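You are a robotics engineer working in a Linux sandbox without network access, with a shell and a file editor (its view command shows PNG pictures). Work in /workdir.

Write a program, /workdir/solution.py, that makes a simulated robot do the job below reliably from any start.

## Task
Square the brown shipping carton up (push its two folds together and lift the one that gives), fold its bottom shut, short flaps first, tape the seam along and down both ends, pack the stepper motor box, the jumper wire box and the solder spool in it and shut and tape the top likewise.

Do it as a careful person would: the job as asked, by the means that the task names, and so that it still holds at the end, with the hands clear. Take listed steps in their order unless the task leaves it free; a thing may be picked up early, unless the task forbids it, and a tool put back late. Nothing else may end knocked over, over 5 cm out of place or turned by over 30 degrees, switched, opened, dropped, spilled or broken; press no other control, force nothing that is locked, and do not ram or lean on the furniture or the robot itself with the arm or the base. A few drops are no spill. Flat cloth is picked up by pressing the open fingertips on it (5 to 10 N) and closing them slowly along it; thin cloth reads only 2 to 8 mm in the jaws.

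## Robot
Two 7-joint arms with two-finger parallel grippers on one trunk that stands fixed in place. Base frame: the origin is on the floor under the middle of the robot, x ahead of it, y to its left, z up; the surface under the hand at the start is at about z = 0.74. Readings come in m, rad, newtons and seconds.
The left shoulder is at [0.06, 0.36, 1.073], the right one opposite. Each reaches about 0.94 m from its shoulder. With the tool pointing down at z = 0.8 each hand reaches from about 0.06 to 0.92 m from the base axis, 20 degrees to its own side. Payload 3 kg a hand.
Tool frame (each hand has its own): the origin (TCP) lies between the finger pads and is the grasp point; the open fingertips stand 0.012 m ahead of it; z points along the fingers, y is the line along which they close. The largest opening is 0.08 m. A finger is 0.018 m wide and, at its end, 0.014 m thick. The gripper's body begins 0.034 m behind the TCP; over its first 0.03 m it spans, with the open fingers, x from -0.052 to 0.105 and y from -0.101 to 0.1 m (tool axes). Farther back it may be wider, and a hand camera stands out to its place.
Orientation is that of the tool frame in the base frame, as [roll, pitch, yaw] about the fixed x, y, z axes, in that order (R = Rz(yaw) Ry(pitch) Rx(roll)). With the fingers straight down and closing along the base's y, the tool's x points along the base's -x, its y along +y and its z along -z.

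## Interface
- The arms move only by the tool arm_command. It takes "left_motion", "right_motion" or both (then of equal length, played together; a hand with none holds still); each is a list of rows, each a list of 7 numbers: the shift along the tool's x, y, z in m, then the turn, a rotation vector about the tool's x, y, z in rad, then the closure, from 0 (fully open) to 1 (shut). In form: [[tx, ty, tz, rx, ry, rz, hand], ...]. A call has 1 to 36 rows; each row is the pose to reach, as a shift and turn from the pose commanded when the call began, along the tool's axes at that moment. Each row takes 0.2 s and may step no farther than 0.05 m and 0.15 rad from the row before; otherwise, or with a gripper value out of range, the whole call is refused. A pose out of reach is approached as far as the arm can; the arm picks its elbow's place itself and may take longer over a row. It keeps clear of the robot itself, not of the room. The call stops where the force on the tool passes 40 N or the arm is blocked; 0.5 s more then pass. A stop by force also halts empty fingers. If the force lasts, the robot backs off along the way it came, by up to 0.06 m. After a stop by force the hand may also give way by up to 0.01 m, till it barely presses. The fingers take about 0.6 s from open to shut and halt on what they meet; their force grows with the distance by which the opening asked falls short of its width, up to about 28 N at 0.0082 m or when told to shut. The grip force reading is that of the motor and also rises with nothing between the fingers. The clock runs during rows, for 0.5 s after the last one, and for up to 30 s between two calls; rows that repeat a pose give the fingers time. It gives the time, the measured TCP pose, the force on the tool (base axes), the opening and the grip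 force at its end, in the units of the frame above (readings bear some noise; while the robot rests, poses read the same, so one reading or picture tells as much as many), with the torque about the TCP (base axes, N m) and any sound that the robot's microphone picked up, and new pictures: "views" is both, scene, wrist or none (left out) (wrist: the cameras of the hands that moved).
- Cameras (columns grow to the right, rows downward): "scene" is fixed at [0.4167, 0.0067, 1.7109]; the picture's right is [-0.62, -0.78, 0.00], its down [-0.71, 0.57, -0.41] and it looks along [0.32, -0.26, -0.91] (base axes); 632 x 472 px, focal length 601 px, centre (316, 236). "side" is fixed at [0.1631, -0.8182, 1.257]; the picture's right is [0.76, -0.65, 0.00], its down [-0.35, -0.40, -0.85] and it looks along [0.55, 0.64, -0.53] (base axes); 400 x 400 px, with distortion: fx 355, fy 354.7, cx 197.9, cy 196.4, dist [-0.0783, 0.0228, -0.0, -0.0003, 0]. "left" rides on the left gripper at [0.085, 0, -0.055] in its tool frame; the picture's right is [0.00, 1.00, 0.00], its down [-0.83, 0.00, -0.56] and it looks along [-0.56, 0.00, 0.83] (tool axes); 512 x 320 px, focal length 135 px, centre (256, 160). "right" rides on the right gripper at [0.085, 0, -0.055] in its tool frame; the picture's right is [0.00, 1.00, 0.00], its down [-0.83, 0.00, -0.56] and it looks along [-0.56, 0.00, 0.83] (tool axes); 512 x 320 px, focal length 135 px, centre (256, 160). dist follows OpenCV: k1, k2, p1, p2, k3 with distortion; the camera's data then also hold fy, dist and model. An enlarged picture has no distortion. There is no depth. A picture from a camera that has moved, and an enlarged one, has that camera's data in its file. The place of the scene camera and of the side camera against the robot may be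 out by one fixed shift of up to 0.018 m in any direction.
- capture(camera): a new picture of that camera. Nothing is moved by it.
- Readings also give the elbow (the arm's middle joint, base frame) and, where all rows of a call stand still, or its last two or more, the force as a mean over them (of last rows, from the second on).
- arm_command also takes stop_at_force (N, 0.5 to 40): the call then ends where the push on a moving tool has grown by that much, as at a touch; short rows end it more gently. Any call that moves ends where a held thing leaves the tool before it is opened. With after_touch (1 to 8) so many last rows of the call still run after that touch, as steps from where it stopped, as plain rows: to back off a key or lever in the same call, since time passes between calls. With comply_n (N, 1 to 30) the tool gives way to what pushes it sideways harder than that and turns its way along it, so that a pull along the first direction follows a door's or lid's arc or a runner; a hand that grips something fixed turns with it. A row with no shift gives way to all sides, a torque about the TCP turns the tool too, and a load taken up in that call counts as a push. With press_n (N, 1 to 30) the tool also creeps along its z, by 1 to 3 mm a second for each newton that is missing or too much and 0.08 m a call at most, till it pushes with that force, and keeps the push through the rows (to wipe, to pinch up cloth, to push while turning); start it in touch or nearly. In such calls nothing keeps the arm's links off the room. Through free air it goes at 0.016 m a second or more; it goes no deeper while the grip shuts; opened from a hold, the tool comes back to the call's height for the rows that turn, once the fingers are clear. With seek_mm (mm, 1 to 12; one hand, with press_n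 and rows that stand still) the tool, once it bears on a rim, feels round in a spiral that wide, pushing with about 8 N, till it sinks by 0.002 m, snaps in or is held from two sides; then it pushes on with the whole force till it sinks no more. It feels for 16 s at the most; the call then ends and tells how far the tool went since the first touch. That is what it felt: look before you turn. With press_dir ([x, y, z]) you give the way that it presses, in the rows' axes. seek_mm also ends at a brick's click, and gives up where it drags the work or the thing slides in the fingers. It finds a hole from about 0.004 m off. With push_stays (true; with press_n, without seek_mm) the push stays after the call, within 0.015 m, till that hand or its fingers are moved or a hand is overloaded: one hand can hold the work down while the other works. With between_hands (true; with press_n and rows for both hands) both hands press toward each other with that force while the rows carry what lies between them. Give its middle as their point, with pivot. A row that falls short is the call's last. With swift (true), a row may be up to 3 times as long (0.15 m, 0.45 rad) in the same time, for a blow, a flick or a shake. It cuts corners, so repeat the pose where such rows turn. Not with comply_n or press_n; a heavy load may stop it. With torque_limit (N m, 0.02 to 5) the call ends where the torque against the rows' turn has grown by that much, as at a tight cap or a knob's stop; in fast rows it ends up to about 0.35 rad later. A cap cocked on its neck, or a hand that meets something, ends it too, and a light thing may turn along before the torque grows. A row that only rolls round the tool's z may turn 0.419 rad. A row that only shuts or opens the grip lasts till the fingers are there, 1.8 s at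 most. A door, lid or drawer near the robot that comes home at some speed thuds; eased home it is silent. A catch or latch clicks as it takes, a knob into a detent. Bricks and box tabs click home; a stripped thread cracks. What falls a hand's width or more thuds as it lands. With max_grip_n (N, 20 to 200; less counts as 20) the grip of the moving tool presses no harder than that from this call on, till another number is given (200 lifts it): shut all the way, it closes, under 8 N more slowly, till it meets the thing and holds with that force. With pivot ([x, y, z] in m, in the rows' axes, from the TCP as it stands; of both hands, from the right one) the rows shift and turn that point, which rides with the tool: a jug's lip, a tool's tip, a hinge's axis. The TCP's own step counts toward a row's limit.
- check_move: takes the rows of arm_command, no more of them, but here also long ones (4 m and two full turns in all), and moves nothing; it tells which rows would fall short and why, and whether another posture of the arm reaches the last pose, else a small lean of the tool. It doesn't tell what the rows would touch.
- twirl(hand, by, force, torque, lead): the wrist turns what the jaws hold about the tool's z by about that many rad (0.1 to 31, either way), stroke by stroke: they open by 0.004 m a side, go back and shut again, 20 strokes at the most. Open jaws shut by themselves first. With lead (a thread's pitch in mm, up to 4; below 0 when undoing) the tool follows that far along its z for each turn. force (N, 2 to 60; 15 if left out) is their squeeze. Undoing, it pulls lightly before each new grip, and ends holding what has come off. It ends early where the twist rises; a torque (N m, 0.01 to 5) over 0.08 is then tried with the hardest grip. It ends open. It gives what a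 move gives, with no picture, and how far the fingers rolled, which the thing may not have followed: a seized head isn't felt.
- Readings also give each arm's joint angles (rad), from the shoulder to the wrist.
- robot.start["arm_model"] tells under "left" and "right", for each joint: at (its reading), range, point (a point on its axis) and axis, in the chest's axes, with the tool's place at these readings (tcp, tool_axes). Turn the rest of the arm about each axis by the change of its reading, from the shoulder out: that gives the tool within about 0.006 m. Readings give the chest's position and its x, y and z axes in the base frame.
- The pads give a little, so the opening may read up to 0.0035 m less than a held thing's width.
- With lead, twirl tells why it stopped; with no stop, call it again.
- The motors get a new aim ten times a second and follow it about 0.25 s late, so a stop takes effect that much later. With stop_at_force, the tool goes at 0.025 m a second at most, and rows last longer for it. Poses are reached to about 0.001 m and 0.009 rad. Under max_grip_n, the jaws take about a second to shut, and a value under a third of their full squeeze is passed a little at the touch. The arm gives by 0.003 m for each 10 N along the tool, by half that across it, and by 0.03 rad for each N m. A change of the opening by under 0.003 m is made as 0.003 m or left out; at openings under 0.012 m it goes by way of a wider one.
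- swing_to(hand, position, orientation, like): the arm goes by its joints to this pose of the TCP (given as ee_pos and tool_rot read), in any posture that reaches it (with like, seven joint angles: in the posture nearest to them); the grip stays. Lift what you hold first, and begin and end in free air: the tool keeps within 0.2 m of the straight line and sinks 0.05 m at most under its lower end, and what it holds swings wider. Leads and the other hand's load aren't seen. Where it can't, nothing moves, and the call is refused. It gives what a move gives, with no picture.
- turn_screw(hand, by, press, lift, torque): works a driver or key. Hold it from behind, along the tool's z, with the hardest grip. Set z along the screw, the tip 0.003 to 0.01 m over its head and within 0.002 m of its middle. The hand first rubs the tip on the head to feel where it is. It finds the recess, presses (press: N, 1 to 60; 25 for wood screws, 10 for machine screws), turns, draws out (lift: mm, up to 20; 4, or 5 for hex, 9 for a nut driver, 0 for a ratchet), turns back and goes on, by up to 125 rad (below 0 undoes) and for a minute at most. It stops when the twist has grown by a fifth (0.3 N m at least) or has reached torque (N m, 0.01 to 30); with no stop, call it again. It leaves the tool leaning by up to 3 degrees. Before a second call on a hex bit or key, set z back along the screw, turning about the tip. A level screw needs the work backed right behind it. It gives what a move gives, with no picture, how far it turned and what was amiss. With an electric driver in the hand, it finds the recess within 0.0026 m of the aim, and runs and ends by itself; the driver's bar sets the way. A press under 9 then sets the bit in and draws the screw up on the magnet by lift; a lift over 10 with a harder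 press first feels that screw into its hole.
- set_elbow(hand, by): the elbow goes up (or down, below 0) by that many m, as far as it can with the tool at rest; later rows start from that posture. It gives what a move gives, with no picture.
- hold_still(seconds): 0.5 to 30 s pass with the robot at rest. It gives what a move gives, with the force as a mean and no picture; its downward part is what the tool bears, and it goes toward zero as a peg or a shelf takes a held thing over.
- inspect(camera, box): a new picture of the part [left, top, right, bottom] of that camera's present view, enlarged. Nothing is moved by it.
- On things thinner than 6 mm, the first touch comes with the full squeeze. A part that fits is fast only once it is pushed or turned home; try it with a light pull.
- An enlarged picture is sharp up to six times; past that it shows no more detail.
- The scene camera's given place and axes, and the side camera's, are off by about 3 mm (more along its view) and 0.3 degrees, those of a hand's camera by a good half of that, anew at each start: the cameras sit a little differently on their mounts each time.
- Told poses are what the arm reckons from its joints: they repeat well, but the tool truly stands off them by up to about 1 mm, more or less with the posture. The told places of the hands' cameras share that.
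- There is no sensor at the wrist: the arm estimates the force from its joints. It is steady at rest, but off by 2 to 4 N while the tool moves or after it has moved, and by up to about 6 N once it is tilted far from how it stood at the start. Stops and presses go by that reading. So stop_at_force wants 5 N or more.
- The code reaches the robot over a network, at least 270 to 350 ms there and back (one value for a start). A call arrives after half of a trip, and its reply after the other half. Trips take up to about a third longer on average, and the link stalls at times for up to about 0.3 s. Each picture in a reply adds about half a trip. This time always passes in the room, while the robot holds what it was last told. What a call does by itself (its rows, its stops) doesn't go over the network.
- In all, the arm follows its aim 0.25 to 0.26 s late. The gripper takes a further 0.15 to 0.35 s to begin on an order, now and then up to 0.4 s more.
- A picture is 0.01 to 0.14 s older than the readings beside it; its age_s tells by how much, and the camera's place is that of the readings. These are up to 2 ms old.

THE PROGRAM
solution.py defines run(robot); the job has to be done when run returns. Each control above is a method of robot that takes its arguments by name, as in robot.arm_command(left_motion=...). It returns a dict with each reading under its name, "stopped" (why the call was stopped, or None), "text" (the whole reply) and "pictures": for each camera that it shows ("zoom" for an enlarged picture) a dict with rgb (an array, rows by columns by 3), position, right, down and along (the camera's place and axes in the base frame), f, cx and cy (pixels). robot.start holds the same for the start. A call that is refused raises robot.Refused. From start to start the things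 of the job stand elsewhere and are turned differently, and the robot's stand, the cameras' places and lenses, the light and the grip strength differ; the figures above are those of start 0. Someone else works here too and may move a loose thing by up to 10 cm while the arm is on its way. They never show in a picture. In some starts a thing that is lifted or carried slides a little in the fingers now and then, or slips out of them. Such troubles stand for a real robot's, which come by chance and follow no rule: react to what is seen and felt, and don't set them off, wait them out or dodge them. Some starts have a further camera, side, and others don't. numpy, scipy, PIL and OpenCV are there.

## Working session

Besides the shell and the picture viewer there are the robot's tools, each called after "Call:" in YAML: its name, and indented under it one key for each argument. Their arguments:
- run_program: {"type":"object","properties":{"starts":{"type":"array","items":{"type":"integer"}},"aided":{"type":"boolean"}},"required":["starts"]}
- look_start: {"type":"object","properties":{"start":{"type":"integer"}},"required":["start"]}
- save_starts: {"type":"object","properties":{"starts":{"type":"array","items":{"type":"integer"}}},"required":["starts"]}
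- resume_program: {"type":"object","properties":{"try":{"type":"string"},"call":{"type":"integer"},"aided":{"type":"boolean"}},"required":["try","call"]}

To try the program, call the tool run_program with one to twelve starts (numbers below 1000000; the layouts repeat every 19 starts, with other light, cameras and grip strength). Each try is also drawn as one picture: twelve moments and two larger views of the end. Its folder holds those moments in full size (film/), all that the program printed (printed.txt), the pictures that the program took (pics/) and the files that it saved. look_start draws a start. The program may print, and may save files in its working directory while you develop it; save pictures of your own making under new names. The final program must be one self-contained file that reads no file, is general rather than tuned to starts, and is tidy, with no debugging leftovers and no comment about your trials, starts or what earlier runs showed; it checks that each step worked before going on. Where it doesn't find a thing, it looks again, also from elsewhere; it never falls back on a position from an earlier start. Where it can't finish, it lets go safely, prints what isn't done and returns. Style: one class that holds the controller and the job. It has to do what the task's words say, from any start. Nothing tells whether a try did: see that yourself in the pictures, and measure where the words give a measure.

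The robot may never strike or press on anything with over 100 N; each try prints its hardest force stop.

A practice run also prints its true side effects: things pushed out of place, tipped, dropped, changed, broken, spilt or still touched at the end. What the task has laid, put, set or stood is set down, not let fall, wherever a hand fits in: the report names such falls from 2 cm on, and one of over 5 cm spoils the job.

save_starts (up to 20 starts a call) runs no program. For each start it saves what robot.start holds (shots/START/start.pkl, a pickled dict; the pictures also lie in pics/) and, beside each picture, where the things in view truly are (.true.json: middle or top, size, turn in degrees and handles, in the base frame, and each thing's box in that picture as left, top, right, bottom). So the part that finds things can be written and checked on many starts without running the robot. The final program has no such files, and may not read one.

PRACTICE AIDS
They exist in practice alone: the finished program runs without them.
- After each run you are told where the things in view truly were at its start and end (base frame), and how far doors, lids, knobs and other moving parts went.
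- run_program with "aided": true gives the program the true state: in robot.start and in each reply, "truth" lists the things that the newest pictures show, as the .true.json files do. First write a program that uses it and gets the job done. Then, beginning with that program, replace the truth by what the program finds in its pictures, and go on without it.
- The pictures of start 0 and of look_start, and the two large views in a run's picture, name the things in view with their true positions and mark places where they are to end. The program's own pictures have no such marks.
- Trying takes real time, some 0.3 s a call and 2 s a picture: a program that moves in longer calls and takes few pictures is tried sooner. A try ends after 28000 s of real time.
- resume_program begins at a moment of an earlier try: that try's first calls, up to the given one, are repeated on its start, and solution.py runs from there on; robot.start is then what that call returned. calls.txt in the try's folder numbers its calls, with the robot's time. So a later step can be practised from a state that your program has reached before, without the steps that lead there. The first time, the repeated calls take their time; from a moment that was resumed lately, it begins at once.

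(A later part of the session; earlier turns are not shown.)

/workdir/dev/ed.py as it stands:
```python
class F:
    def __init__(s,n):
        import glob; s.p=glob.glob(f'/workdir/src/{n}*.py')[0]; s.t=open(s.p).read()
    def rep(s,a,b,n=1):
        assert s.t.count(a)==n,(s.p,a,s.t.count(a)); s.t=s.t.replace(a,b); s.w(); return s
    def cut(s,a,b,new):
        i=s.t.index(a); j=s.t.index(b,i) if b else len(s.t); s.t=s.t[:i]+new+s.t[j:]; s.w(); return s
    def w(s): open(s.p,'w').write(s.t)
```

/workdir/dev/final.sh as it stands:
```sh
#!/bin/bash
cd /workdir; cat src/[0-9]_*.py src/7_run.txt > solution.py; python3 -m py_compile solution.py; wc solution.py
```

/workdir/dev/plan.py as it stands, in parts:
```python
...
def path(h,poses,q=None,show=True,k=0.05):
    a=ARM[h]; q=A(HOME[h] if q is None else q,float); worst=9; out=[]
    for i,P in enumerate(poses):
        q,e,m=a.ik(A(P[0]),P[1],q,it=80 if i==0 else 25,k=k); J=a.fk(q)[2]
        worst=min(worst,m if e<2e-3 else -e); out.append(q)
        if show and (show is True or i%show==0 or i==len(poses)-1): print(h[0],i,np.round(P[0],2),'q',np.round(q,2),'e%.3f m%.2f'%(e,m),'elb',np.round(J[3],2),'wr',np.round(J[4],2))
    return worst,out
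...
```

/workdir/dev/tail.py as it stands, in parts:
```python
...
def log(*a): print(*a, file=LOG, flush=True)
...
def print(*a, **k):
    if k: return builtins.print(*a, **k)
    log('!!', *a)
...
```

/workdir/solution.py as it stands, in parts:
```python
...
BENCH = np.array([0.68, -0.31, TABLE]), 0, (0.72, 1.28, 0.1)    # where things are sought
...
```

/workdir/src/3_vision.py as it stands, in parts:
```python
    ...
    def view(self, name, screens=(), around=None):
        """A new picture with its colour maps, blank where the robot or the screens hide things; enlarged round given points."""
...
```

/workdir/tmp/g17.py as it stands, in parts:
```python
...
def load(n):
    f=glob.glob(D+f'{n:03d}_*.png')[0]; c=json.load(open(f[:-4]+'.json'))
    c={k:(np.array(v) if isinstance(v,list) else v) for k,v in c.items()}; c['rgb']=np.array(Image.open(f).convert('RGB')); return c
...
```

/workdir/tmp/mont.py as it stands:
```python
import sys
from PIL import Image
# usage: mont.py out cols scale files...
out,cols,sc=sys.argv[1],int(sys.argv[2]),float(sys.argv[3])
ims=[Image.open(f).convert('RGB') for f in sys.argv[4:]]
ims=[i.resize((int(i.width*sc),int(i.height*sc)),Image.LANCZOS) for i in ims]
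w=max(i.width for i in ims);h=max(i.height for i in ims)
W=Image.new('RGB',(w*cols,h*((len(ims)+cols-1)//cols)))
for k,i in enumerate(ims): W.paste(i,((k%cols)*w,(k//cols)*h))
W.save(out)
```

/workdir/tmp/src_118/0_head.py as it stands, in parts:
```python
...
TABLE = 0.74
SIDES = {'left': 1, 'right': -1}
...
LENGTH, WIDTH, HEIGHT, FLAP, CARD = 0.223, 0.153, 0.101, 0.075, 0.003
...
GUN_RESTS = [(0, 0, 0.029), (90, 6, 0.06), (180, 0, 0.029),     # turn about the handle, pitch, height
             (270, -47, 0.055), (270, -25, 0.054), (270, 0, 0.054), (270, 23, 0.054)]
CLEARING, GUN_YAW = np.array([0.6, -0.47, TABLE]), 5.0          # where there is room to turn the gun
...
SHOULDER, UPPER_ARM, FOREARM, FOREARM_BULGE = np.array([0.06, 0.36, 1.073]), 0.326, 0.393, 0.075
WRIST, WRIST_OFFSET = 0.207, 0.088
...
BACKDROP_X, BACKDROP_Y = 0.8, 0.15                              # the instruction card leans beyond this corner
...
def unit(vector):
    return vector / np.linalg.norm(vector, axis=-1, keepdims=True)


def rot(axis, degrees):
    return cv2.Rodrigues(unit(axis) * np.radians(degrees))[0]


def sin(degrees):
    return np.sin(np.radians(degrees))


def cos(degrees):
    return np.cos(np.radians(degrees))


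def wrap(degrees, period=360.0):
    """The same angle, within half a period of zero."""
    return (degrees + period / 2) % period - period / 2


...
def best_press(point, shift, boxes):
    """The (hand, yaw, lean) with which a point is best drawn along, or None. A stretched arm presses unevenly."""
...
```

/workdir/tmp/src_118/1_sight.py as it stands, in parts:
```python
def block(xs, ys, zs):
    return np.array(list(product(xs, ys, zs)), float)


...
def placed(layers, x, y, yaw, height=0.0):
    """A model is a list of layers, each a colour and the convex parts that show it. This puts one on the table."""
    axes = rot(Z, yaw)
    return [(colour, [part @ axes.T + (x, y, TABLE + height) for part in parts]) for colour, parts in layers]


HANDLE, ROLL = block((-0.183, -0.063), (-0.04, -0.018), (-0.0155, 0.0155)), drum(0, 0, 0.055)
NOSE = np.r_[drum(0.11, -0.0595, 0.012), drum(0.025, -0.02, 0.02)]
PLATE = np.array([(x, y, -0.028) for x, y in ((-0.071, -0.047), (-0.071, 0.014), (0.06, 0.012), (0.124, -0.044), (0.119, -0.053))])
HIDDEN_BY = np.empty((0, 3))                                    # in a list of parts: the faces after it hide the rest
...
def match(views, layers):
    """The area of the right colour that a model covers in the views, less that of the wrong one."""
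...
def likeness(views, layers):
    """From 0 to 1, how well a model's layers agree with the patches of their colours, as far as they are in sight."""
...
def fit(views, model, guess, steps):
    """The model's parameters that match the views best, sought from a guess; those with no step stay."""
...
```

View /workdir/runs/119_start1/film.png

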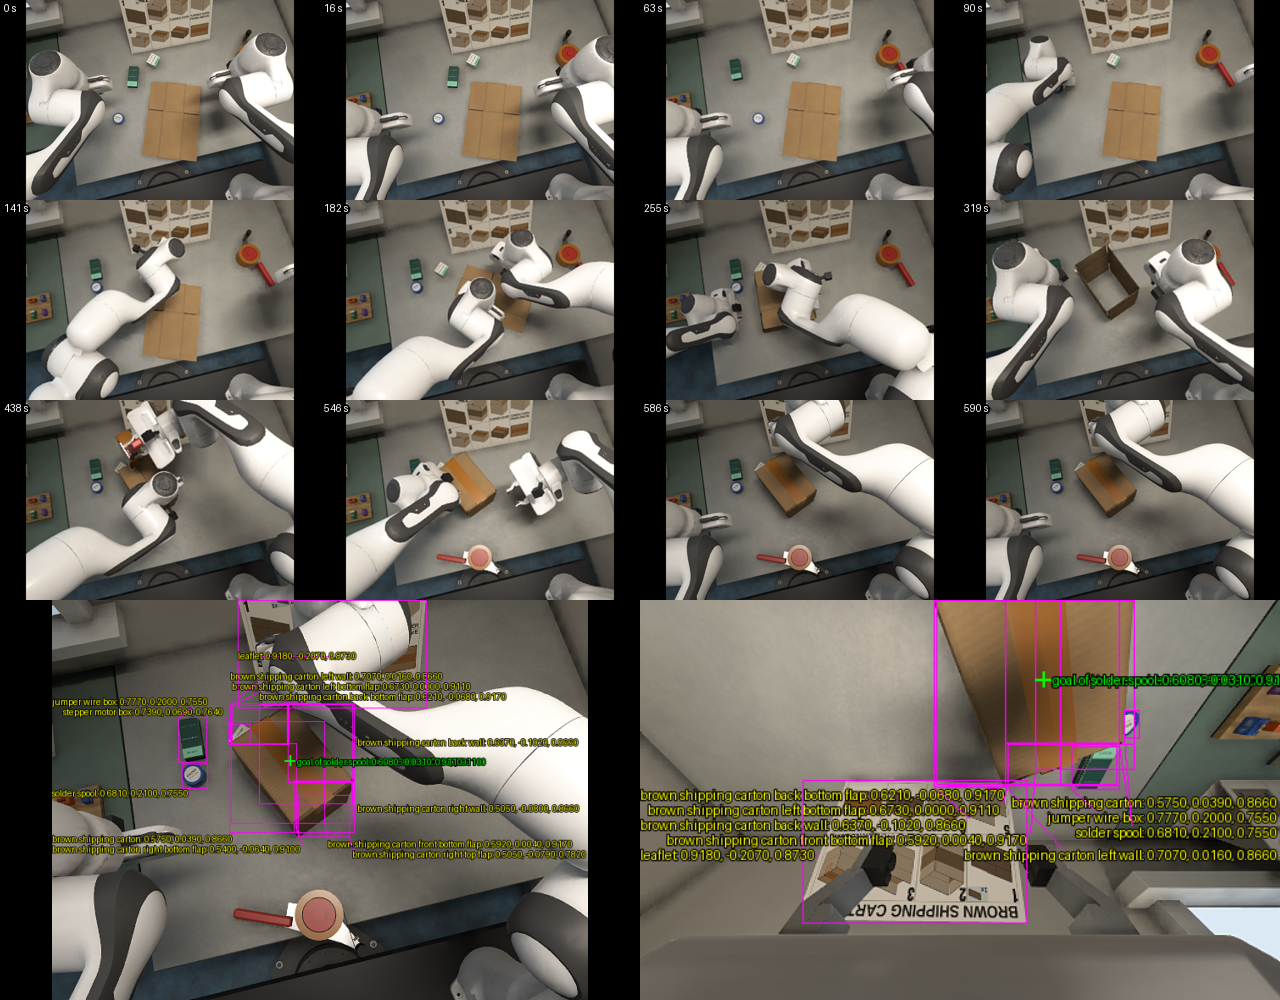

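```bash
cd /workdir; python3 tmp/mont.py tmp/a.jpg 1 1.2 runs/119_start4/m925.jpg runs/119_start4/m927.jpg runs/119_start4/m929.jpg; ls tmp/*.py dev/*.py | tr '\n' ' '
```

```text
dev/_x.py dev/brief.py dev/drop.py dev/e.py dev/e1.py dev/e10.py dev/e11.py dev/e12.py dev/e13.py dev/e2.py dev/e20.py dev/e21.py dev/e3.py dev/e4.py dev/e5.py dev/e6.py dev/e7.py dev/e8.py dev/e9.py dev/ed.py dev/fake.py dev/g1.py dev/gd.py dev/gd2.py dev/gd3.py dev/j.py dev/j11.py dev/jw.py dev/kin.py dev/lib.py dev/lib2.py dev/lib3.py dev/off.py dev/pic.py dev/plan.py dev/r1005.py dev/replay.py dev/steps.py dev/tail.py dev/u1.py dev/u2.py dev/u3.py dev/vis.py dev/w0.py dev/w1.py dev/w2.py dev/w3.py dev/w4.py dev/w5.py dev/x.py dev/x1.py dev/x10.py dev/x11.py dev/x12.py dev/x13.py dev/x2.py dev/x20.py dev/x21.py dev/x3.py dev/x30.py dev/x31.py dev/x32.py dev/x33.py dev/x34.py dev/x4.py dev/x5.py dev/x6.py dev/x7.py dev/x8.py dev/x9.py tmp/a.py tmp/c1.py tmp/c2.py tmp/c3.py tmp/c4.py tmp/clean_110.py tmp/crops.py tmp/e.py tmp/f1.py tmp/f2.py tmp/f3.py tmp/f4.py tmp/f5.py tmp/f6.py tmp/f7.py tmp/f8.py tmp/g1.py tmp/g17.py tmp/g18.py tmp/g19.py tmp/g2.py tmp/g3.py tmp/g4.py tmp/h1.py tmp/k1.py tmp/k2.py tmp/k3.py tmp/lay.py tmp/map.py tmp/mont.py tmp/p1.py tmp/p2.py tmp/p3.py tmp/p4.py tmp/p5.py tmp/p6.py tmp/q4.py tmp/s1.py tmp/s2.py tmp/s3.py tmp/sp.py tmp/sp2.py tmp/stat.py tmp/tab.py tmp/tail.py tmp/v0.py tmp/v1.py tmp/v2.py tmp/v3.py tmp/v4.py tmp/w1.py 
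```

View /workdir/tmp/a.jpg

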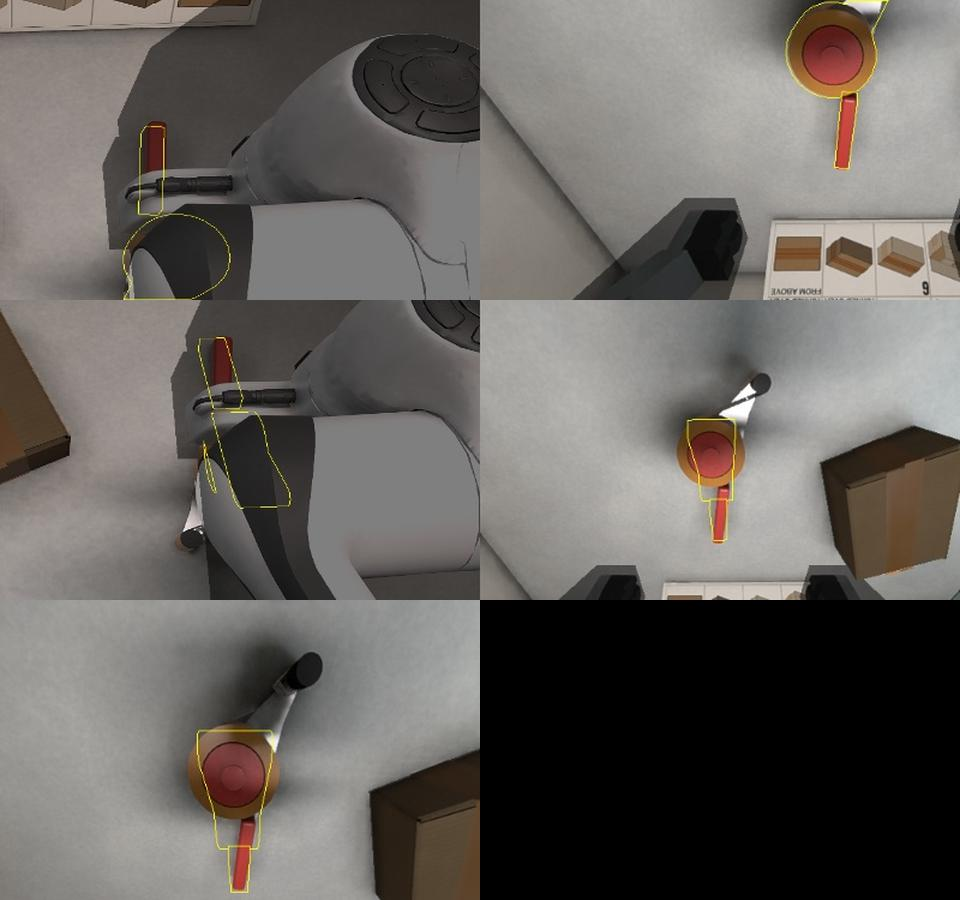

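```bash
cd /workdir; ls -t tmp/*.py dev/*.py | head -12; cat tmp/g19.py | head -50; cat dev/off.py | head -60; ls runs/119_start4/pics | sed -n 300,312p; cat runs/119_start4/pics/926_zoom.json | head -c 900; nproc
```

```text
dev/gd3.py
dev/gd2.py
dev/tail.py
dev/gd.py
tmp/g19.py
dev/r1005.py
tmp/g18.py
tmp/g17.py
tmp/clean_110.py
tmp/e.py
dev/u2.py
dev/w1.py
import glob
exec(''.join(open(f).read() for f in sorted(glob.glob('src/[0-9]_*.py'))))
top=np.array([.361,-.113,.848]); yaw=-133; first=47
for a in (0,10,20,25,32):
    lean=rot(rot(Z,yaw)@Y,a)
    print(a,[round(float(arm_in('right',top+lean@Z*d,lean@down(first))[0]),3) for d in (0,.05,.1,.152)],[round(float(arm_in('right',top+Z*d,lean@down(first))[0]),3) for d in (.05,.1,.15)])
"""offline helpers: views from saved pictures"""
import pickle,json,glob,sys,numpy as np,cv2
from PIL import Image
exec(''.join(open(f).read() for f in sorted(glob.glob('/workdir/src/[01]_*.py'))))
def pic(f):
    c=json.load(open(f.replace('.png','.json')))
    for k in('position','right','down','along'): c[k]=np.array(c[k])
    c['rgb']=np.array(Image.open(f).convert('RGB')); return c
def state(r,n): return pickle.loads(pickle.load(open(f'/workdir/runs/{r}/states.pkl','rb'))[n])
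1187_zoom.png
1188_zoom.json
1188_zoom.png
1189_zoom.json
1189_zoom.png
1190_zoom.json
1190_zoom.png
1191_zoom.json
1191_zoom.png
1192_zoom.json
1192_zoom.png
1194_zoom.json
1194_zoom.png
2cat: runs/119_start4/pics/926_zoom.json: No such file or directory
```

```bash
cd /workdir; cat tmp/g17.py | head -40; ls runs/119_start4/pics | grep -E "^92[0-9]"; cat runs/119_start4/pics/927_zoom.json 2>/dev/null| head -c 700; ls runs/119_start4/pics | grep true | head -3; sed -n 925,928p runs/119_start4/calls.txt | cut -c1-300; ls -d runs/11[0-9]*/pics | wc -l
```

```text
import sys, json, glob, numpy as np, cv2
from PIL import Image
src=''.join(open(f).read() for f in sorted(glob.glob('src/[0-9]_*.py')))
exec(src)
np.set_printoptions(precision=3, suppress=True, linewidth=200)
D='runs/110_start1005/pics/'
def load(n):
    f=glob.glob(D+f'{n:03d}_*.png')[0]; c=json.load(open(f[:-4]+'.json'))
    c={k:(np.array(v) if isinstance(v,list) else v) for k,v in c.items()}; c['rgb']=np.array(Image.open(f).convert('RGB')); return c
firsts=sorted(glob.glob(D+'00*.png')); print(firsts)
cast={}
for f in firsts:
    for k in CAMERAS:
        if f.endswith(k+'.png') and int(f[-len(k)-8:-len(k)-5])>0: cast[k]=colour_cast(load(int(f[-len(k)-8:-len(k)-5])))
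print(cast)
def view(n,cam,mid=np.array([.37,-.1,.8])):
    p=load(n); scale=np.clip((mid-p['position'])@p['along'],.08,None)/p['f']
    free=np.ones(p['rgb'].shape[:2],np.uint8)
    return dict(p,scale=scale,free=free,**colour_maps(p,cast[cam],scale))
if __name__=='__main__':
    vs=[view(523,'scene'),view(524,'right')] if 0 else None
    for n in range(518,536):
        try: p=load(n); print(n,p['position'],p['f'],p['rgb'].shape)
        except IndexError: pass
925_zoom.json
925_zoom.png
925 1493.3 s inspect
926 1495.8 s inspect
927 1496.3 s inspect
928 1499.5 s arm_command
42
```

```bash
cd /workdir; for r in 119_start4 119_start9 118_start8; do ls runs/$r/pics/*.png | wc -l; grep -c "inspect\|capture" runs/$r/calls.txt; ls runs/$r/pics/*.png | sed 's/.*pics.//; s/_.*//' | sort -n | awk '{printf "%s ", $1}' | cut -c1-700; echo; done; df -h /workdir | tail -1
```

```text
791
787
000 000 000 000 004 005 006 008 009 010 011 012 013 015 016 017 018 020 021 022 023 025 026 027 028 031 046 047 048 049 050 051 052 053 055 057 064 065 066 067 068 069 070 073 074 075 076 077 078 081 095 096 097 098 100 101 102 103 104 107 121 122 123 124 125 126 127 128 129 132 133 134 135 136 137 139 140 141 142 143 144 145 146 147 148 153 154 155 156 160 161 162 169 170 171 172 173 174 175 176 177 179 180 181 182 183 184 186 187 188 189 190 191 192 193 194 195 200 201 202 203 207 209 210 218 219 220 221 222 223 224 225 226 228 229 230 231 233 234 235 236 237 238 239 240 244 245 246 247 251 252 253 268 269 270 271 272 273 275 276 277 288 289 290 291 292 293 296 297 298 308 309 310 311 312 

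483
479
000 000 000 000 004 005 006 008 009 010 011 012 013 015 016 017 018 020 021 022 023 025 026 027 028 031 038 039 040 041 042 043 044 045 046 049 064 065 066 067 068 069 070 071 072 075 086 087 088 089 090 092 093 094 095 098 111 112 113 114 115 116 117 119 120 122 133 134 135 136 138 139 140 141 142 144 145 146 147 149 150 151 160 161 162 163 164 165 166 167 168 171 172 173 187 188 189 190 192 193 195 196 197 208 209 210 211 212 213 216 217 218 228 229 230 231 232 233 235 236 237 248 249 250 251 252 253 255 256 257 266 267 268 269 270 271 273 274 275 276 277 278 279 281 282 283 287 293 295 320 321 322 323 324 325 326 327 328 329 330 331 332 333 334 335 337 338 339 346 351 356 361 362 363 364 

694
690
000 000 000 000 004 005 006 008 009 010 011 012 013 015 016 017 018 020 021 022 023 025 026 027 028 031 038 039 040 041 042 043 044 045 046 050 065 066 067 068 069 070 071 073 074 077 084 085 086 087 088 089 090 091 092 095 108 109 110 112 113 114 115 116 117 120 126 127 128 129 130 131 132 133 134 137 150 151 152 153 154 155 156 157 159 161 162 163 169 170 171 172 173 174 175 176 177 180 181 182 190 191 192 193 194 195 196 197 198 201 202 203 217 218 219 220 221 222 225 226 227 238 239 240 241 242 243 245 246 248 258 259 260 261 262 263 265 266 267 277 279 280 281 282 283 285 286 287 296 297 298 299 300 301 303 304 305 306 307 308 309 311 312 313 317 324 329 330 331 332 333 334 335 336 337 

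/dev/vda        252G   13G   69G  16% /
```

```bash
cd /workdir; r=119_start4; ls runs/$r/pics/*.png | sed 's/.*pics.//; s/.png//' | sort -n | awk '$1+0>880 && $1+0<990 {printf "%s ", $1}'; echo; grep "inspect\|capture" runs/$r/calls.txt | awk '$1>880 && $1<990 {printf "%s ", $1}'; echo;  ls runs/$r/pics/*.png | sed 's/.*pics.//; s/.png//' | sort -n | head -12 | tr '\n' ' '; head -12 runs/$r/calls.txt; cat runs/$r/pics/925_zoom.json
```

```text
887_zoom 888_zoom 889_zoom 890_zoom 891_zoom 893_zoom 903_zoom 904_zoom 905_zoom 906_zoom 907_zoom 908_zoom 909_zoom 910_zoom 911_zoom 912_zoom 913_zoom 914_zoom 915_zoom 917_zoom 918_zoom 919_zoom 925_zoom 930_right 935_scene 940_zoom 941_zoom 942_zoom 943_zoom 944_zoom 946_scene 947_right 948_zoom 949_zoom 950_zoom 951_zoom 953_zoom 959_zoom 960_zoom 961_zoom 962_zoom 963_zoom 965_zoom 973_zoom 974_zoom 975_zoom 976_zoom 977_zoom 978_zoom 979_zoom 981_zoom 
883 888 889 890 891 892 894 895 896 897 898 899 901 907 908 909 910 911 913 921 922 923 924 925 926 927 929 937 938 939 940 941 942 943 945 953 954 955 956 957 958 959 961 969 970 971 972 973 974 975 977 985 986 987 988 989 
000_left 000_right 000_scene 000_side 004_scene 005_left 006_right 008_scene 009_left 010_right 011_zoom 012_zoom 1 1.8 s arm_command
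2 3.5 s swing_to
3 4.9 s swing_to
4 5.2 s capture
5 5.7 s capture
6 6.1 s capture
7 8.0 s arm_command
8 8.3 s capture
9 8.8 s capture
10 9.4 s capture
11 9.9 s inspect
12 10.3 s inspect
{"position": [0.4379, -0.5181, 0.9555], "right": [-0.0644, 0.998, -0.0031], "down": [0.8233, 0.0548, 0.5649], "along": [0.5639, 0.0338, -0.8252], "f": 134.6, "cx": 256.0, "cy": 160.0, "age_s": 0.121}
```

```bash
cd /workdir; cat > tmp/gset.py <<'P'
import glob,re,pickle,json,sys,numpy as np,cv2
from PIL import Image
exec(''.join(open(f).read() for f in sorted(glob.glob('src/[0-9]_*.py'))))
def pic(f):
    c=json.load(open(f[:-4]+'.json'))
    for k in('position','right','down','along'): c[k]=np.array(c[k])
    c['rgb']=np.array(Image.open(f).convert('RGB')); return c
def elbow(hand,tcp,axes):
    shoulder = e = SHOULDER * [1, SIDES[hand], 1]
    flange, raised = tcp - axes[:, 2] * WRIST, Z + Y * SIDES[hand] * 0.3
    for _ in range(3):
        inward = unit((e - flange) @ axes[:, :2] @ axes[:, :2].T); wrist = flange + inward * WRIST_OFFSET
        way, span = unit(wrist - shoulder), np.linalg.norm(wrist - shoulder)
        along = min((span ** 2 + UPPER_ARM ** 2 - FOREARM ** 2) / (2 * span), UPPER_ARM)
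        e = shoulder + way * along + unit(raised - way * (way @ raised)) * np.sqrt(UPPER_ARM ** 2 - along ** 2)
    return e
class Off(CartonPacker):
    def __init__(s,st,pics):
        s.__dict__.update(st); s.pics=list(pics); s.reading={h+'_elbow':elbow(h,*s.aim[h]) for h in SIDES}
    def pose(s,h): return s.aim[h]
    def gap(s,h): return .08
    def call(s,c,**k): return {'pictures':{'zoom':pic(s.pics.pop(0))}}
def samples(pats):
    out=[]
    for d in sorted(sum((glob.glob(f'runs/{p}_start*') for p in pats),[])):
        fs=sorted(glob.glob(d+'/pics/*.png'),key=lambda f:int(f.split('/')[-1].split('_')[0]))[4:]
        calls=[int(l.split()[0]) for l in open(d+'/calls.txt') if 'inspect' in l or 'capture' in l]
        if len(fs)!=len(calls): print('skip',d,len(fs),len(calls)); continue
        P=dict(zip(calls,fs)); S=pickle.load(open(d+'/states.pkl','rb')); seen=set()
        for l in open(d+'/log.txt',errors='ignore'):
            m=re.match(r'   m(\d+) meas (sr|r) q(\d+) \(([^)]*)\) d(\d+) tape gun err\(([^)]*)\)(?: tilt(\d+) dz(-?\d+))?',l)
            if not m or int(m[3])<50: continue
            n=int(m[1]); f=np.array(m[4].split(','),float); e=np.array(m[6].split(','),float); tilt=int(m[7] or 0); dz=int(m[8] or 0)
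            if np.hypot(*e[:2])>40 or int(m[5])>60: continue
            t=f[:3]-e*[1e-3,1e-3,1]; key=(m[2],round(t[0]/.02),round(t[1]/.02),round(t[2]/10),tilt)
            if key in seen: continue
            seen.add(key); cams={'sr':['scene','right'],'r':['right']}[m[2]]
            out.append(dict(d=d,n=n,cams=cams,pics=[P[k] for k in range(n-len(cams)+1,n+1)],st=pickle.loads(S[n-1]),t=t,tilt=tilt,dz=dz,f=f,q=int(m[3])))
    return out
def views(x):
    b=Off(x['st'],x['pics']); around=np.array([[*x['t'][:2],.77]])+block((-.15,.15),(-.15,.15),[0])
    return [v for v in (b.view(c,b.screens,around) for c in x['cams']) if v]
if __name__=='__main__':
    import collections
    A=samples(['114','118','119']); pickle.dump(A,open('tmp/gset.pkl','wb'))
    print(len(A),collections.Counter((len(x['cams']),x['tilt'],x['dz']//10*10,int(x['f'][3])) for x in A))
P
python3 tmp/gset.py
```

```text
455 Counter({(2, 0, 0, 0): 209, (1, 0, 0, 0): 115, (2, 176, 0, 180): 50, (2, 90, 10, 270): 49, (2, 90, -40, 270): 7, (2, 90, -90, 270): 6, (2, 180, 0, 180): 6, (2, 175, 0, 180): 5, (2, 90, 10, 180): 2, (2, 174, 0, 180): 2, (2, 0, 0, 270): 2, (2, 176, 0, 90): 1, (2, 0, 0, 90): 1})
```

```bash
cd /workdir; cat > tmp/gev.py <<'P'
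exec(open('tmp/gset.py').read().split("if __name__")[0])
import multiprocessing as mp,time
cv2.setNumThreads(1)
A=[x for x in pickle.load(open('tmp/gset.pkl','rb')) if len(x['cams'])==2]
A=[x for i,x in enumerate(A) if x['tilt'] or abs(wrap(x['t'][2]-5))>35 or i%3==0]
def nonose(x, y, yaw, turn, pitch, height):
    parts = [HANDLE, ROLL] + [NOSE] * int(turn % 180 != 0) + [HIDDEN_BY, PLATE]
    parts = [part @ (rot(Y, -pitch) @ rot(X, turn)).T for part in parts]
    return placed([('red', parts[:1]), ('warm', parts)], x, y, yaw, height)
def ev(x):
    V=views(x); R=[]
    for model,rest in [(resting_gun,r) for r in GUN_RESTS]+[(nonose,GUN_RESTS[0])]:
        f=fit(V,model,(*x['t'],*rest),(0.006, 0.006, 8, 0, 0, 0)); R.append((match(V,model(*f)),likeness(V,model(*f)),*(f[:3]-x['t'])))
    return dict({k:x[k] for k in ('d','n','t','tilt','dz','f','q')},R=np.array(R))
t=time.time(); print(len(A))
with mp.Pool(2) as p: O=p.map(ev,A,4)
pickle.dump(O,open('tmp/gev.pkl','wb')); print(time.time()-t)
P
timeout 570 python3 tmp/gev.py
```

```text
268
334.6624369621277
```

```bash
cd /workdir; cat > tmp/gan.py <<'P'
import pickle,numpy as np,collections
O=pickle.load(open('tmp/gev.pkl','rb')); T=np.array([0,90,180,270,270,270,270])
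def truth(o): return 0 if o['tilt']==0 else 180 if o['tilt']>170 else 270 if o['f'][3]!=90 else 90
for name,idx in (('nose',[0,1,2,3,4,5,6]),('nonose',[7,1,2,3,4,5,6])):
    for crit,fn in (('match',lambda R:R[:,0]),('like',lambda R:R[:,1]),('prod',lambda R:R[:,0]*R[:,1])):
        bad=[];marg=[]
        for o in O:
            s=fn(o['R'][idx]); t=truth(o); good=s[T==t].max(); other=s[T!=t].max(); marg.append(good/max(other,1e-9))
            if other>good: bad.append(f"{o['d'][5:8]}_{o['d'].split('start')[1]}@{o['n']}:{t}->{T[s.argmax()]}")
        print(name,crit,len(bad),np.round(np.percentile(marg,[1,3,10,50]),2),bad[:12])
for i in (0,7):
    E=np.array([o['R'][i] for o in O if truth(o)==0]); print(i,'q',np.percentile(E[:,1],[0,5,50]).round(2),'err',np.percentile(np.hypot(E[:,2],E[:,3])*1e3,[50,90,100]).round(1),np.percentile(abs(E[:,4]),[50,90,100]).round(1))
P
python3 tmp/gan.py
```

```text
nose match 2 [1.13 1.18 1.3  1.6 ] ['119_4@911:0->270', '119_4@927:0->270']
nose like 0 [1.1  1.12 1.16 1.29] []
nose prod 2 [1.24 1.31 1.54 2.07] ['119_4@911:0->270', '119_4@927:0->270']
nonose match 0 [1.13 1.27 1.41 1.66] []
nonose like 0 [1.15 1.16 1.2  1.32] []
nonose prod 0 [1.31 1.49 1.72 2.2 ] []
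0 q [0.67 0.75 0.82] err [ 4.2  7.2 29.3] [0.7 1.5 2.4]
7 q [0.75 0.8  0.86] err [ 5.3  8.1 28.9] [1.  1.9 3.3]
```

```bash
cd /workdir; sed -e "s/if len(x\['cams'\])==2\]/if len(x['cams'])==1]/" -e "/^A=\[x for i,x/d" -e "s/gev.pkl/gev1.pkl/" -e "s/\[(resting_gun,r) for r in GUN_RESTS\]/[(resting_gun,r) for r in GUN_RESTS[:2]+GUN_RESTS[5:]]/" tmp/gev.py > tmp/gev1.py; timeout 570 python3 tmp/gev1.py; python3 - <<'P'
import pickle,numpy as np
O=pickle.load(open('/workdir/tmp/gev1.pkl','rb'))
for i in (0,4):
    E=np.array([o['R'][i] for o in O]); a=np.radians([o['t'][2] for o in O]); u=(E[:,2]*np.cos(a)+E[:,3]*np.sin(a))*1e3; v=(-E[:,2]*np.sin(a)+E[:,3]*np.cos(a))*1e3
    print(i,'q',np.percentile(E[:,1],[0,5,50]).round(2),'along',u.mean().round(1),u.std().round(1),'across',v.mean().round(1),v.std().round(1),'yaw',E[:,4].mean().round(1),E[:,4].std().round(1),
      'margin',np.percentile([o['R'][i,0]/o['R'][1:4,0].max() for o in O],[0,5,50]).round(2),np.percentile([o['R'][i,1]/o['R'][1:4,1].max() for o in O],[0,5,50]).round(2))
P
```

```text
115
42.689192056655884
0 q [0.88 0.88 0.89] along 0.3 1.8 across -1.1 1.0 yaw -0.4 0.4 margin [1.33 1.34 1.38] [1.23 1.24 1.27]
4 q [0.85 0.86 0.87] along 1.6 1.8 across -1.8 1.1 yaw -0.7 0.4 margin [1.27 1.28 1.33] [1.19 1.21 1.24]
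```

```bash
cd /workdir; python3 - <<'P'
import sys; sys.path.insert(0,'dev')
from ed import F
F('3').rep('''        found = max((fit(views, model, guess, steps) for guess in guesses), key=lambda found: match(views, model(*found)))
''','''        score = likeness if model is resting_gun else match     # the gun's guesses differ much in area
        found = max((fit(views, model, guess, steps) for guess in guesses), key=lambda found: score(views, model(*found)))
''')
F('0').rep('''BENCH = np.array([0.68, -0.31, TABLE]), 0, (0.72, 1.28, 0.1)    #''','''BENCH = np.array([0.65, -0.31, TABLE]), 0, (0.78, 1.28, 0.1)    #''')
F('6').rep('''np.minimum(place, BACKDROP_X - 0.03) - Y * 0.16''','''np.r_[np.clip(place[0], 0.38, 0.77), place[1] - 0.16, TABLE]''')
F('0').rep('''along = np.minimum((span ** 2 + UPPER_ARM ** 2 - FOREARM ** 2) / (2 * span), UPPER_ARM)''','''along = np.clip((span ** 2 + UPPER_ARM ** 2 - FOREARM ** 2) / (2 * span), -UPPER_ARM, UPPER_ARM)''')
P
grep -n "BENCH" src/*.py | cut -c1-170; awk '/INJECTED put 2/{f=1} f' runs/119_start1/log.txt | head -30 | cut -c1-150
cat > tmp/q5.py <<'P'
import glob
exec(''.join(open(f).read() for f in sorted(glob.glob('src/[0-9]_*.py'))))
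carton=[(np.array([.605,-.033,TABLE]),24,(LENGTH+.01,WIDTH+.01,.197))]
for x in (.28,.31,.34,.37,.4):
    print(x,[(y,best_press(np.array([x,y,TABLE+.052]),np.r_[np.clip(x,.38,.77)-x,-.16,0],carton)) for y in (.1,0,-.05,-.1,-.15,-.2,-.27)])
    print('   ',[(y,best_press(np.array([x,y,TABLE+.052]),CLEARING-[x,y,TABLE],carton)) for y in (-.29,-.35,-.42,-.5)])
P
python3 tmp/q5.py
```

```text
src/0_head.py:57:BENCH = np.array([0.65, -0.31, TABLE]), 0, (0.78, 1.28, 0.1)    # where things are sought
src/3_vision.py:67:    def search(self, model, rests, steps, camera, screens, within=BENCH):
!! Starting over, since a move was cut short (INJECTED put 2: the held thing left the tool).
#316 t549 back_off |l e[-3,-2,-6] F[1,-5,-4] |r e[0,0,0] F[1,2,0]
#317 t551 go_home |l e[-1,-2,-6] F[2,-5,-2] |r e[0,0,0] F[1,2,0]
#318 t554 go_home |l e[0,0,-1] F[5,-2,0]
#319 t557 go_home |r e[0,0,0] F[1,-2,-2]
   m322 meas slr q96 (0.608,-0.031,25,1,88,89) d6 standing err(2,0,0.1) T bw:92 lbf:93 rbf:94
   m324 meas sr q0 (1.179,-1.060,-65,90,6,0) d710 tape gun
#325 t563 locate |r e[0,0,0] F[0,-2,-2]
   s326 scene q0 
   s327 right q65 (0.310,-0.007,85,270,-25,0) tape gun
   m329 meas sr q43 (0.304,-0.006,86,270,-25,0) d6 tape gun
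#330 t569 locate |r e[0,0,0] F[0,0,0]
   s331 scene q0 
   s332 right q0 
   m334 meas sr q47 (0.306,0.107,79,270,-25,0) d115 tape gun err(33,88,-169.0) tilt0 dz0
#335 t573 go_home |r e[-1,0,0] F[1,-2,-1]
#336 t575 go_home |r e[0,0,0] F[0,-2,-1]
#337 t576 locate |r e[0,0,0] F[0,0,0]
   s338 scene q0 
   s339 right q37 (0.438,0.012,-10,0,0,0) tape gun err(147,26,102.2)
   m341 meas sr q43 (0.295,0.012,78,270,-25,0) d24 tape gun err(22,-8,-169.8) tilt0 dz0
#342 t582 go_home |r e[0,0,0] F[0,-2,0]
#343 t584 go_home |r e[-1,-1,0] F[0,-1,-1]
#344 t586 locate |r e[0,0,-1] F[0,-1,-2]
   s345 scene q0 
   s346 right q0 
   m347 meas sr q47 (0.306,0.108,79,270,-25,0) d116 tape gun

                              ~~~~~~~~~~~~~^^^^^^^^^^^^^^^^^^^^^^^^^^^^^^^^^^^^^^^^^^^^^^^^^^^^
  File "solution.py", line 646, in find_gun
0.28 [(0.1, ('left', 45, 0)), (0, ('left', 45, 0)), (-0.05, ('left', 45, 0)), (-0.1, ('left', 45, 0)), (-0.15, ('left', 45, 0)), (-0.2, ('left', -45, -15)), (-0.27, ('right', 195, -30))]
    [(-0.29, ('right', 30, 35)), (-0.35, ('right', 30, 35)), (-0.42, ('right', 30, 35)), (-0.5, ('right', -15, 20))]
0.31 [(0.1, ('left', 45, 0)), (0, ('left', 45, 0)), (-0.05, ('left', 45, 0)), (-0.1, ('left', 45, 0)), (-0.15, ('left', 45, 0)), (-0.2, ('left', -45, -15)), (-0.27, ('right', 45, 20))]
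    [(-0.29, ('right', 15, 20)), (-0.35, ('right', 15, 20)), (-0.42, ('right', 15, 20)), (-0.5, ('right', 15, 20))]
0.34 [(0.1, ('left', 45, 0)), (0, ('left', 45, 0)), (-0.05, ('left', 45, 0)), (-0.1, ('left', 45, 0)), (-0.15, ('left', 45, 0)), (-0.2, ('left', -45, -15)), (-0.27, ('right', 195, -15))]
    [(-0.29, ('right', 15, 20)), (-0.35, ('right', 15, 20)), (-0.42, ('right', 15, 20)), (-0.5, ('right', 15, 20))]
0.37 [(0.1, ('left', 45, 0)), (0, ('left', 45, 0)), (-0.05, ('left', 45, 0)), (-0.1, ('left', 45, 0)), (-0.15, ('left', 45, 0)), (-0.2, ('left', -45, -15)), (-0.27, ('right', 195, -15))]
    [(-0.29, ('right', 15, 20)), (-0.35, ('right', 15, 20)), (-0.42, ('right', 15, 20)), (-0.5, ('right', 0, 0))]
0.4 [(0.1, ('left', 45, 0)), (0, ('left', 30, 0)), (-0.05, ('left', 45, 0)), (-0.1, ('left', 45, 0)), (-0.15, ('left', 15, -15)), (-0.2, ('left', -15, -30)), (-0.27, ('right', 195, 0))]
    [(-0.29, ('right', 0, 0)), (-0.35, ('right', 0, 0)), (-0.42, ('right', 0, 0)), (-0.5, ('right', 0, 0))]
```

```bash
cd /workdir; sed -i 's/0, (0.78, 1.28, 0.1)    #/0, (0.8, 1.28, 0.1)     #/' src/0_head.py; dev/build.sh dev/gd3.py 119_start1 315; cat dev/s.sh
```

```text
#!/bin/bash
# short log of the newest try
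cd /workdir; d=$(ls -d runs/[0-9]* | sort | tail -1); echo $d; grep -avE '^#.*(go_home|release|seize|locate)|gunsit' $d/log.txt | sed -E 's/\|[lr] e\[-?[01],-?[01],-?[01]\]//g; s/ tape gun//; s/Starting over, since //' | cut -c1-${2:-130} | head -${1:-45}
```

Call:
resume_program:
  try: "119_start1"
  call: 315
  aided: true

```text
start 1: the program ran to its end; ended at 690 s after 78 calls; force stops 1, the hardest at 40 N; side effects: none; picture: runs/120_start1/film.png
truly, at the start (base frame, m): stepper motor box middle [0.751, -0.094, 0.764], turned 139.0 degrees; brown shipping carton inside top [0.529, -0.103, 0.818], turned 160.0 degrees; jumper wire box middle [0.696, 0.024, 0.755], turned 73.0 degrees; solder spool middle [0.505, 0.133, 0.755], turned -120.0 degrees; brown shipping carton left top flap middle [0.518, -0.237, 0.748], turned to 0.0 degrees (shut 90.0, open 0.0); brown shipping carton front top flap middle [0.484, -0.229, 0.742], turned to 0.0 degrees (shut 90.0, open 0.0); brown shipping carton left wall middle [0.547, -0.157, 0.748], turned to 2.0 degrees (shut 90.0, open 0.0); brown shipping carton back top flap middle [0.343, -0.178, 0.751], turned to 0.0 degrees (shut 90.0, open 0.0); brown shipping carton back bottom flap middle [0.402, -0.011, 0.751], turned to 0.0 degrees (shut 90.0, open 0.0); brown shipping carton front bottom flap middle [0.543, -0.061, 0.742], turned to 0.0 degrees (shut 90.0, open 0.0); brown shipping carton right top flap middle [0.311, -0.163, 0.744], turned to -0.0 degrees (shut 90.0, open 0.0); brown shipping carton left bottom flap middle [0.575, -0.077, 0.748], turned to 0.0 degrees (shut 90.0, open 0.0); brown shipping carton back wall middle [0.372, -0.095, 0.751], turned to 178.0 degrees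 (shut 90.0, open 0.0); red tape gun middle [0.636, -0.584, 0.769], turned 12.0 degrees; purple resistor block middle [0.612, 0.468, 0.765], turned -90.0 degrees; brown shipping carton right bottom flap middle [0.368, -0.003, 0.744], turned to -0.0 degrees (shut 90.0, open 0.0)
truly, at the end (base frame, m): brown shipping carton middle [0.575, 0.039, 0.866], turned -155.0 degrees; stepper motor box middle [0.739, 0.069, 0.764], turned 135.0 degrees; brown shipping carton inside top [0.608, -0.031, 0.911], turned -155.0 degrees; jumper wire box middle [0.777, 0.2, 0.755], turned 89.0 degrees; solder spool middle [0.681, 0.21, 0.755], turned -60.0 degrees; brown shipping carton front bottom flap middle [0.591, 0.004, 0.917], turned to 90.4 degrees (shut 90.0, open 0.0); brown shipping carton right bottom flap middle [0.54, -0.064, 0.91], turned to 94.5 degrees (shut 90.0, open 0.0); brown shipping carton right wall middle [0.505, -0.08, 0.866], turned to 88.4 degrees (shut 90.0, open 0.0); brown shipping carton back bottom flap middle [0.621, -0.068, 0.917], turned to 90.3 degrees (shut 90.0, open 0.0); brown shipping carton back wall middle [0.637, -0.102, 0.866], turned to 91.6 degrees (shut 90.0, open 0.0); red tape gun middle [0.562, -0.482, 0.769], turned 5.0 degrees; brown shipping carton left bottom flap middle [0.672, 0.0, 0.911], turned to 93.4 degrees (shut 90.0, open 0.0); brown shipping carton front top flap middle [0.575, 0.039, 0.778], turned to -0.0 degrees (shut 90.0, open 0.0); brown shipping carton right top flap middle [0.505, -0.079, 0.782], turned to -0.1 degrees (shut 90.0, open 0.0); brown shipping carton left wall middle [0.707, 0.016, 0.866], turned to 88.4 degrees (shut 90.0, open 0.0); purple resistor block middle [0.612, 0.468, 0.765], turned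 -90.0 degrees
truly, parts that move: brown shipping carton left top flap turns from 90 (shut) to 0 (open) degrees: 0 at the start, 0 to 0.1 on the way, 0.1 at the end; brown shipping carton front top flap turns from 90 (shut) to 0 (open) degrees: 0 at the start, -0.2 to 1.5 on the way, -0 at the end; brown shipping carton left wall turns from 90 (shut) to 0 (open) degrees: 2 at the start, 2 to 130.7 on the way, 88.4 at the end; brown shipping carton back top flap turns from 90 (shut) to 0 (open) degrees: 0 at the start, 0 to 2.2 on the way, 1 at the end; brown shipping carton back bottom flap turns from 90 (shut) to 0 (open) degrees: 0 at the start, 0 to 90.4 on the way, 90.3 at the end; brown shipping carton front bottom flap turns from 90 (shut) to 0 (open) degrees: 0 at the start, 0 to 90.4 on the way, 90.4 at the end; brown shipping carton right top flap turns from 90 (shut) to 0 (open) degrees: -0 at the start, -0.1 to -0 on the way, -0.1 at the end; brown shipping carton left bottom flap turns from 90 (shut) to 0 (open) degrees: 0 at the start, 0 to 156.8 on the way, 93.4 at the end
```

```bash
cd /workdir; dev/s.sh 60 150
```

```text
runs/120_start1
#316 t549 back_off |l e[-3,-2,-7] F[1,-5,-4]  F[0,1,0]
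   m322 meas slr q96 (0.608,-0.031,25,1,93,89) d6 standing err(2,0,0.1) T bw:92 lbf:93 rbf:94
   m324 meas sr q0 (0.763,-0.622,-41,0,0,0) d110
   s326 scene q76 (0.283,-0.017,246,0,0,0)
   s327 right q79 (0.286,-0.019,247,0,0,0)
   m329 meas sr q77 (0.285,-0.018,247,0,0,0) d1
   m331 meas sr q77 (0.284,-0.017,-113,0,0,0) d1
#332 t575 reach_in  F[3,-1,-1] LIM q[-0.16,0.08,1.18,2.6,-0.16,0.51,1.94]  F[0,-1,-1]
   m333 conf l q65 (0.292,-0.013,-113,0,0,0) d9 err(1,1,-1.3)
#334 t579 slide_gun |l e[0,0,2] F[3,-2,6] LIM q[0.64,0.28,0.32,2.58,-0.3,0.31,2.02]
#335 t583 slide_gun  F[2,-1,-1]
   m341 meas slr q96 (0.608,-0.031,25,1,95,89) d0 standing err(2,0,0.2) T bw:92 lbf:93 rbf:94
   m343 meas sr q69 (0.380,-0.174,-112,0,0,0) d3 err(-4,-5,-0.4)
#344 t599 reach_in  F[2,-2,-2]  F[0,-1,0]
   m345 conf l q76 (0.383,-0.175,-112,0,0,0) d3 err(-1,-5,-0.4)
!! a move was cut short (stopped in row 11 (left hand): the force on the tool passed its limit at 40 N (the readings are from after the stop); the com
#346 t603 slide_gun  F[1,-2,1] stopped in row 11 (left hand): the force on the tool passed its limit at 40 N (the readings are from after the stop); t
#347 t606 back_off  F[1,-2,-1]  F[0,-1,0]
   m353 meas slr q96 (0.608,-0.032,25,2,91,89) d0 standing err(2,-0,0.2) T bw:92 lbf:93 rbf:94
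   m355 meas sr q69 (0.380,-0.174,-113,0,0,0) d0 err(-4,-4,-0.5)
#356 t619 reach_in  F[1,-2,-2]  F[-1,-1,-1]
   m357 conf l q75 (0.383,-0.175,-113,0,0,0) d3 err(-1,-6,-0.5)
#358 t622 slide_gun |l e[0,0,2] F[2,-1,4]
#359 t626 slide_gun  F[3,-2,-3]
   m365 meas slr q96 (0.608,-0.031,25,2,92,89) d0 standing err(2,0,0.2) T bw:92 lbf:93 rbf:94
   m367 meas sr q80 (0.380,-0.331,-113,0,0,0) d3 err(-5,-7,-0.5)
#368 t639 reach_in  F[2,-2,-2]  F[-1,0,0]
   m369 conf r q81 (0.381,-0.327,-113,0,0,0) d4 err(-4,-4,-0.5)
#370 t643 slide_gun |r e[1,0,2] F[0,0,6]
#371 t648 slide_gun  F[0,0,0]
   m377 meas slr q95 (0.608,-0.031,25,1,87,90) d0 standing err(2,0,0.1) T bw:92 lbf:93 rbf:94
   m379 meas sr q83 (0.598,-0.466,-113,0,0,0) d5 err(-4,-5,-1.2)
#380 t662 steer_gun  F[-1,0,0]
   m381 conf r q86 (0.597,-0.467,-113,0,0,0) d1 err(-5,-6,-1.2)
#382 t664 steer_gun  F[-1,-2,0]
#383 t668 steer_gun  F[-1,-2,0] gap22.3
#384 t674 steer_gun  F[1,0,-1] gap22.1
#386 t678 steer_gun  F[0,0,-1]
   m391 meas slr q94 (0.608,-0.031,25,2,100,89) d0 standing err(2,0,0.3) T bw:92 lbf:93 rbf:94
   m393 meas sr q86 (0.597,-0.469,5,0,0,0) d2 err(4,-0,-0.2)
== RECOVERED
```

```bash
cd /workdir
dev/final.sh; rm -rf tmp/src_121; cp -r src tmp/src_121; cp solution.py tmp/clean_121.py; awk '{ if (length>m) m=length } END {print m}' solution.py; python3 -m pyflakes solution.py 2>&1 | head
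```

```text
 1469 10423 83624 solution.py
132
python3.13: No module named pyflakes
```

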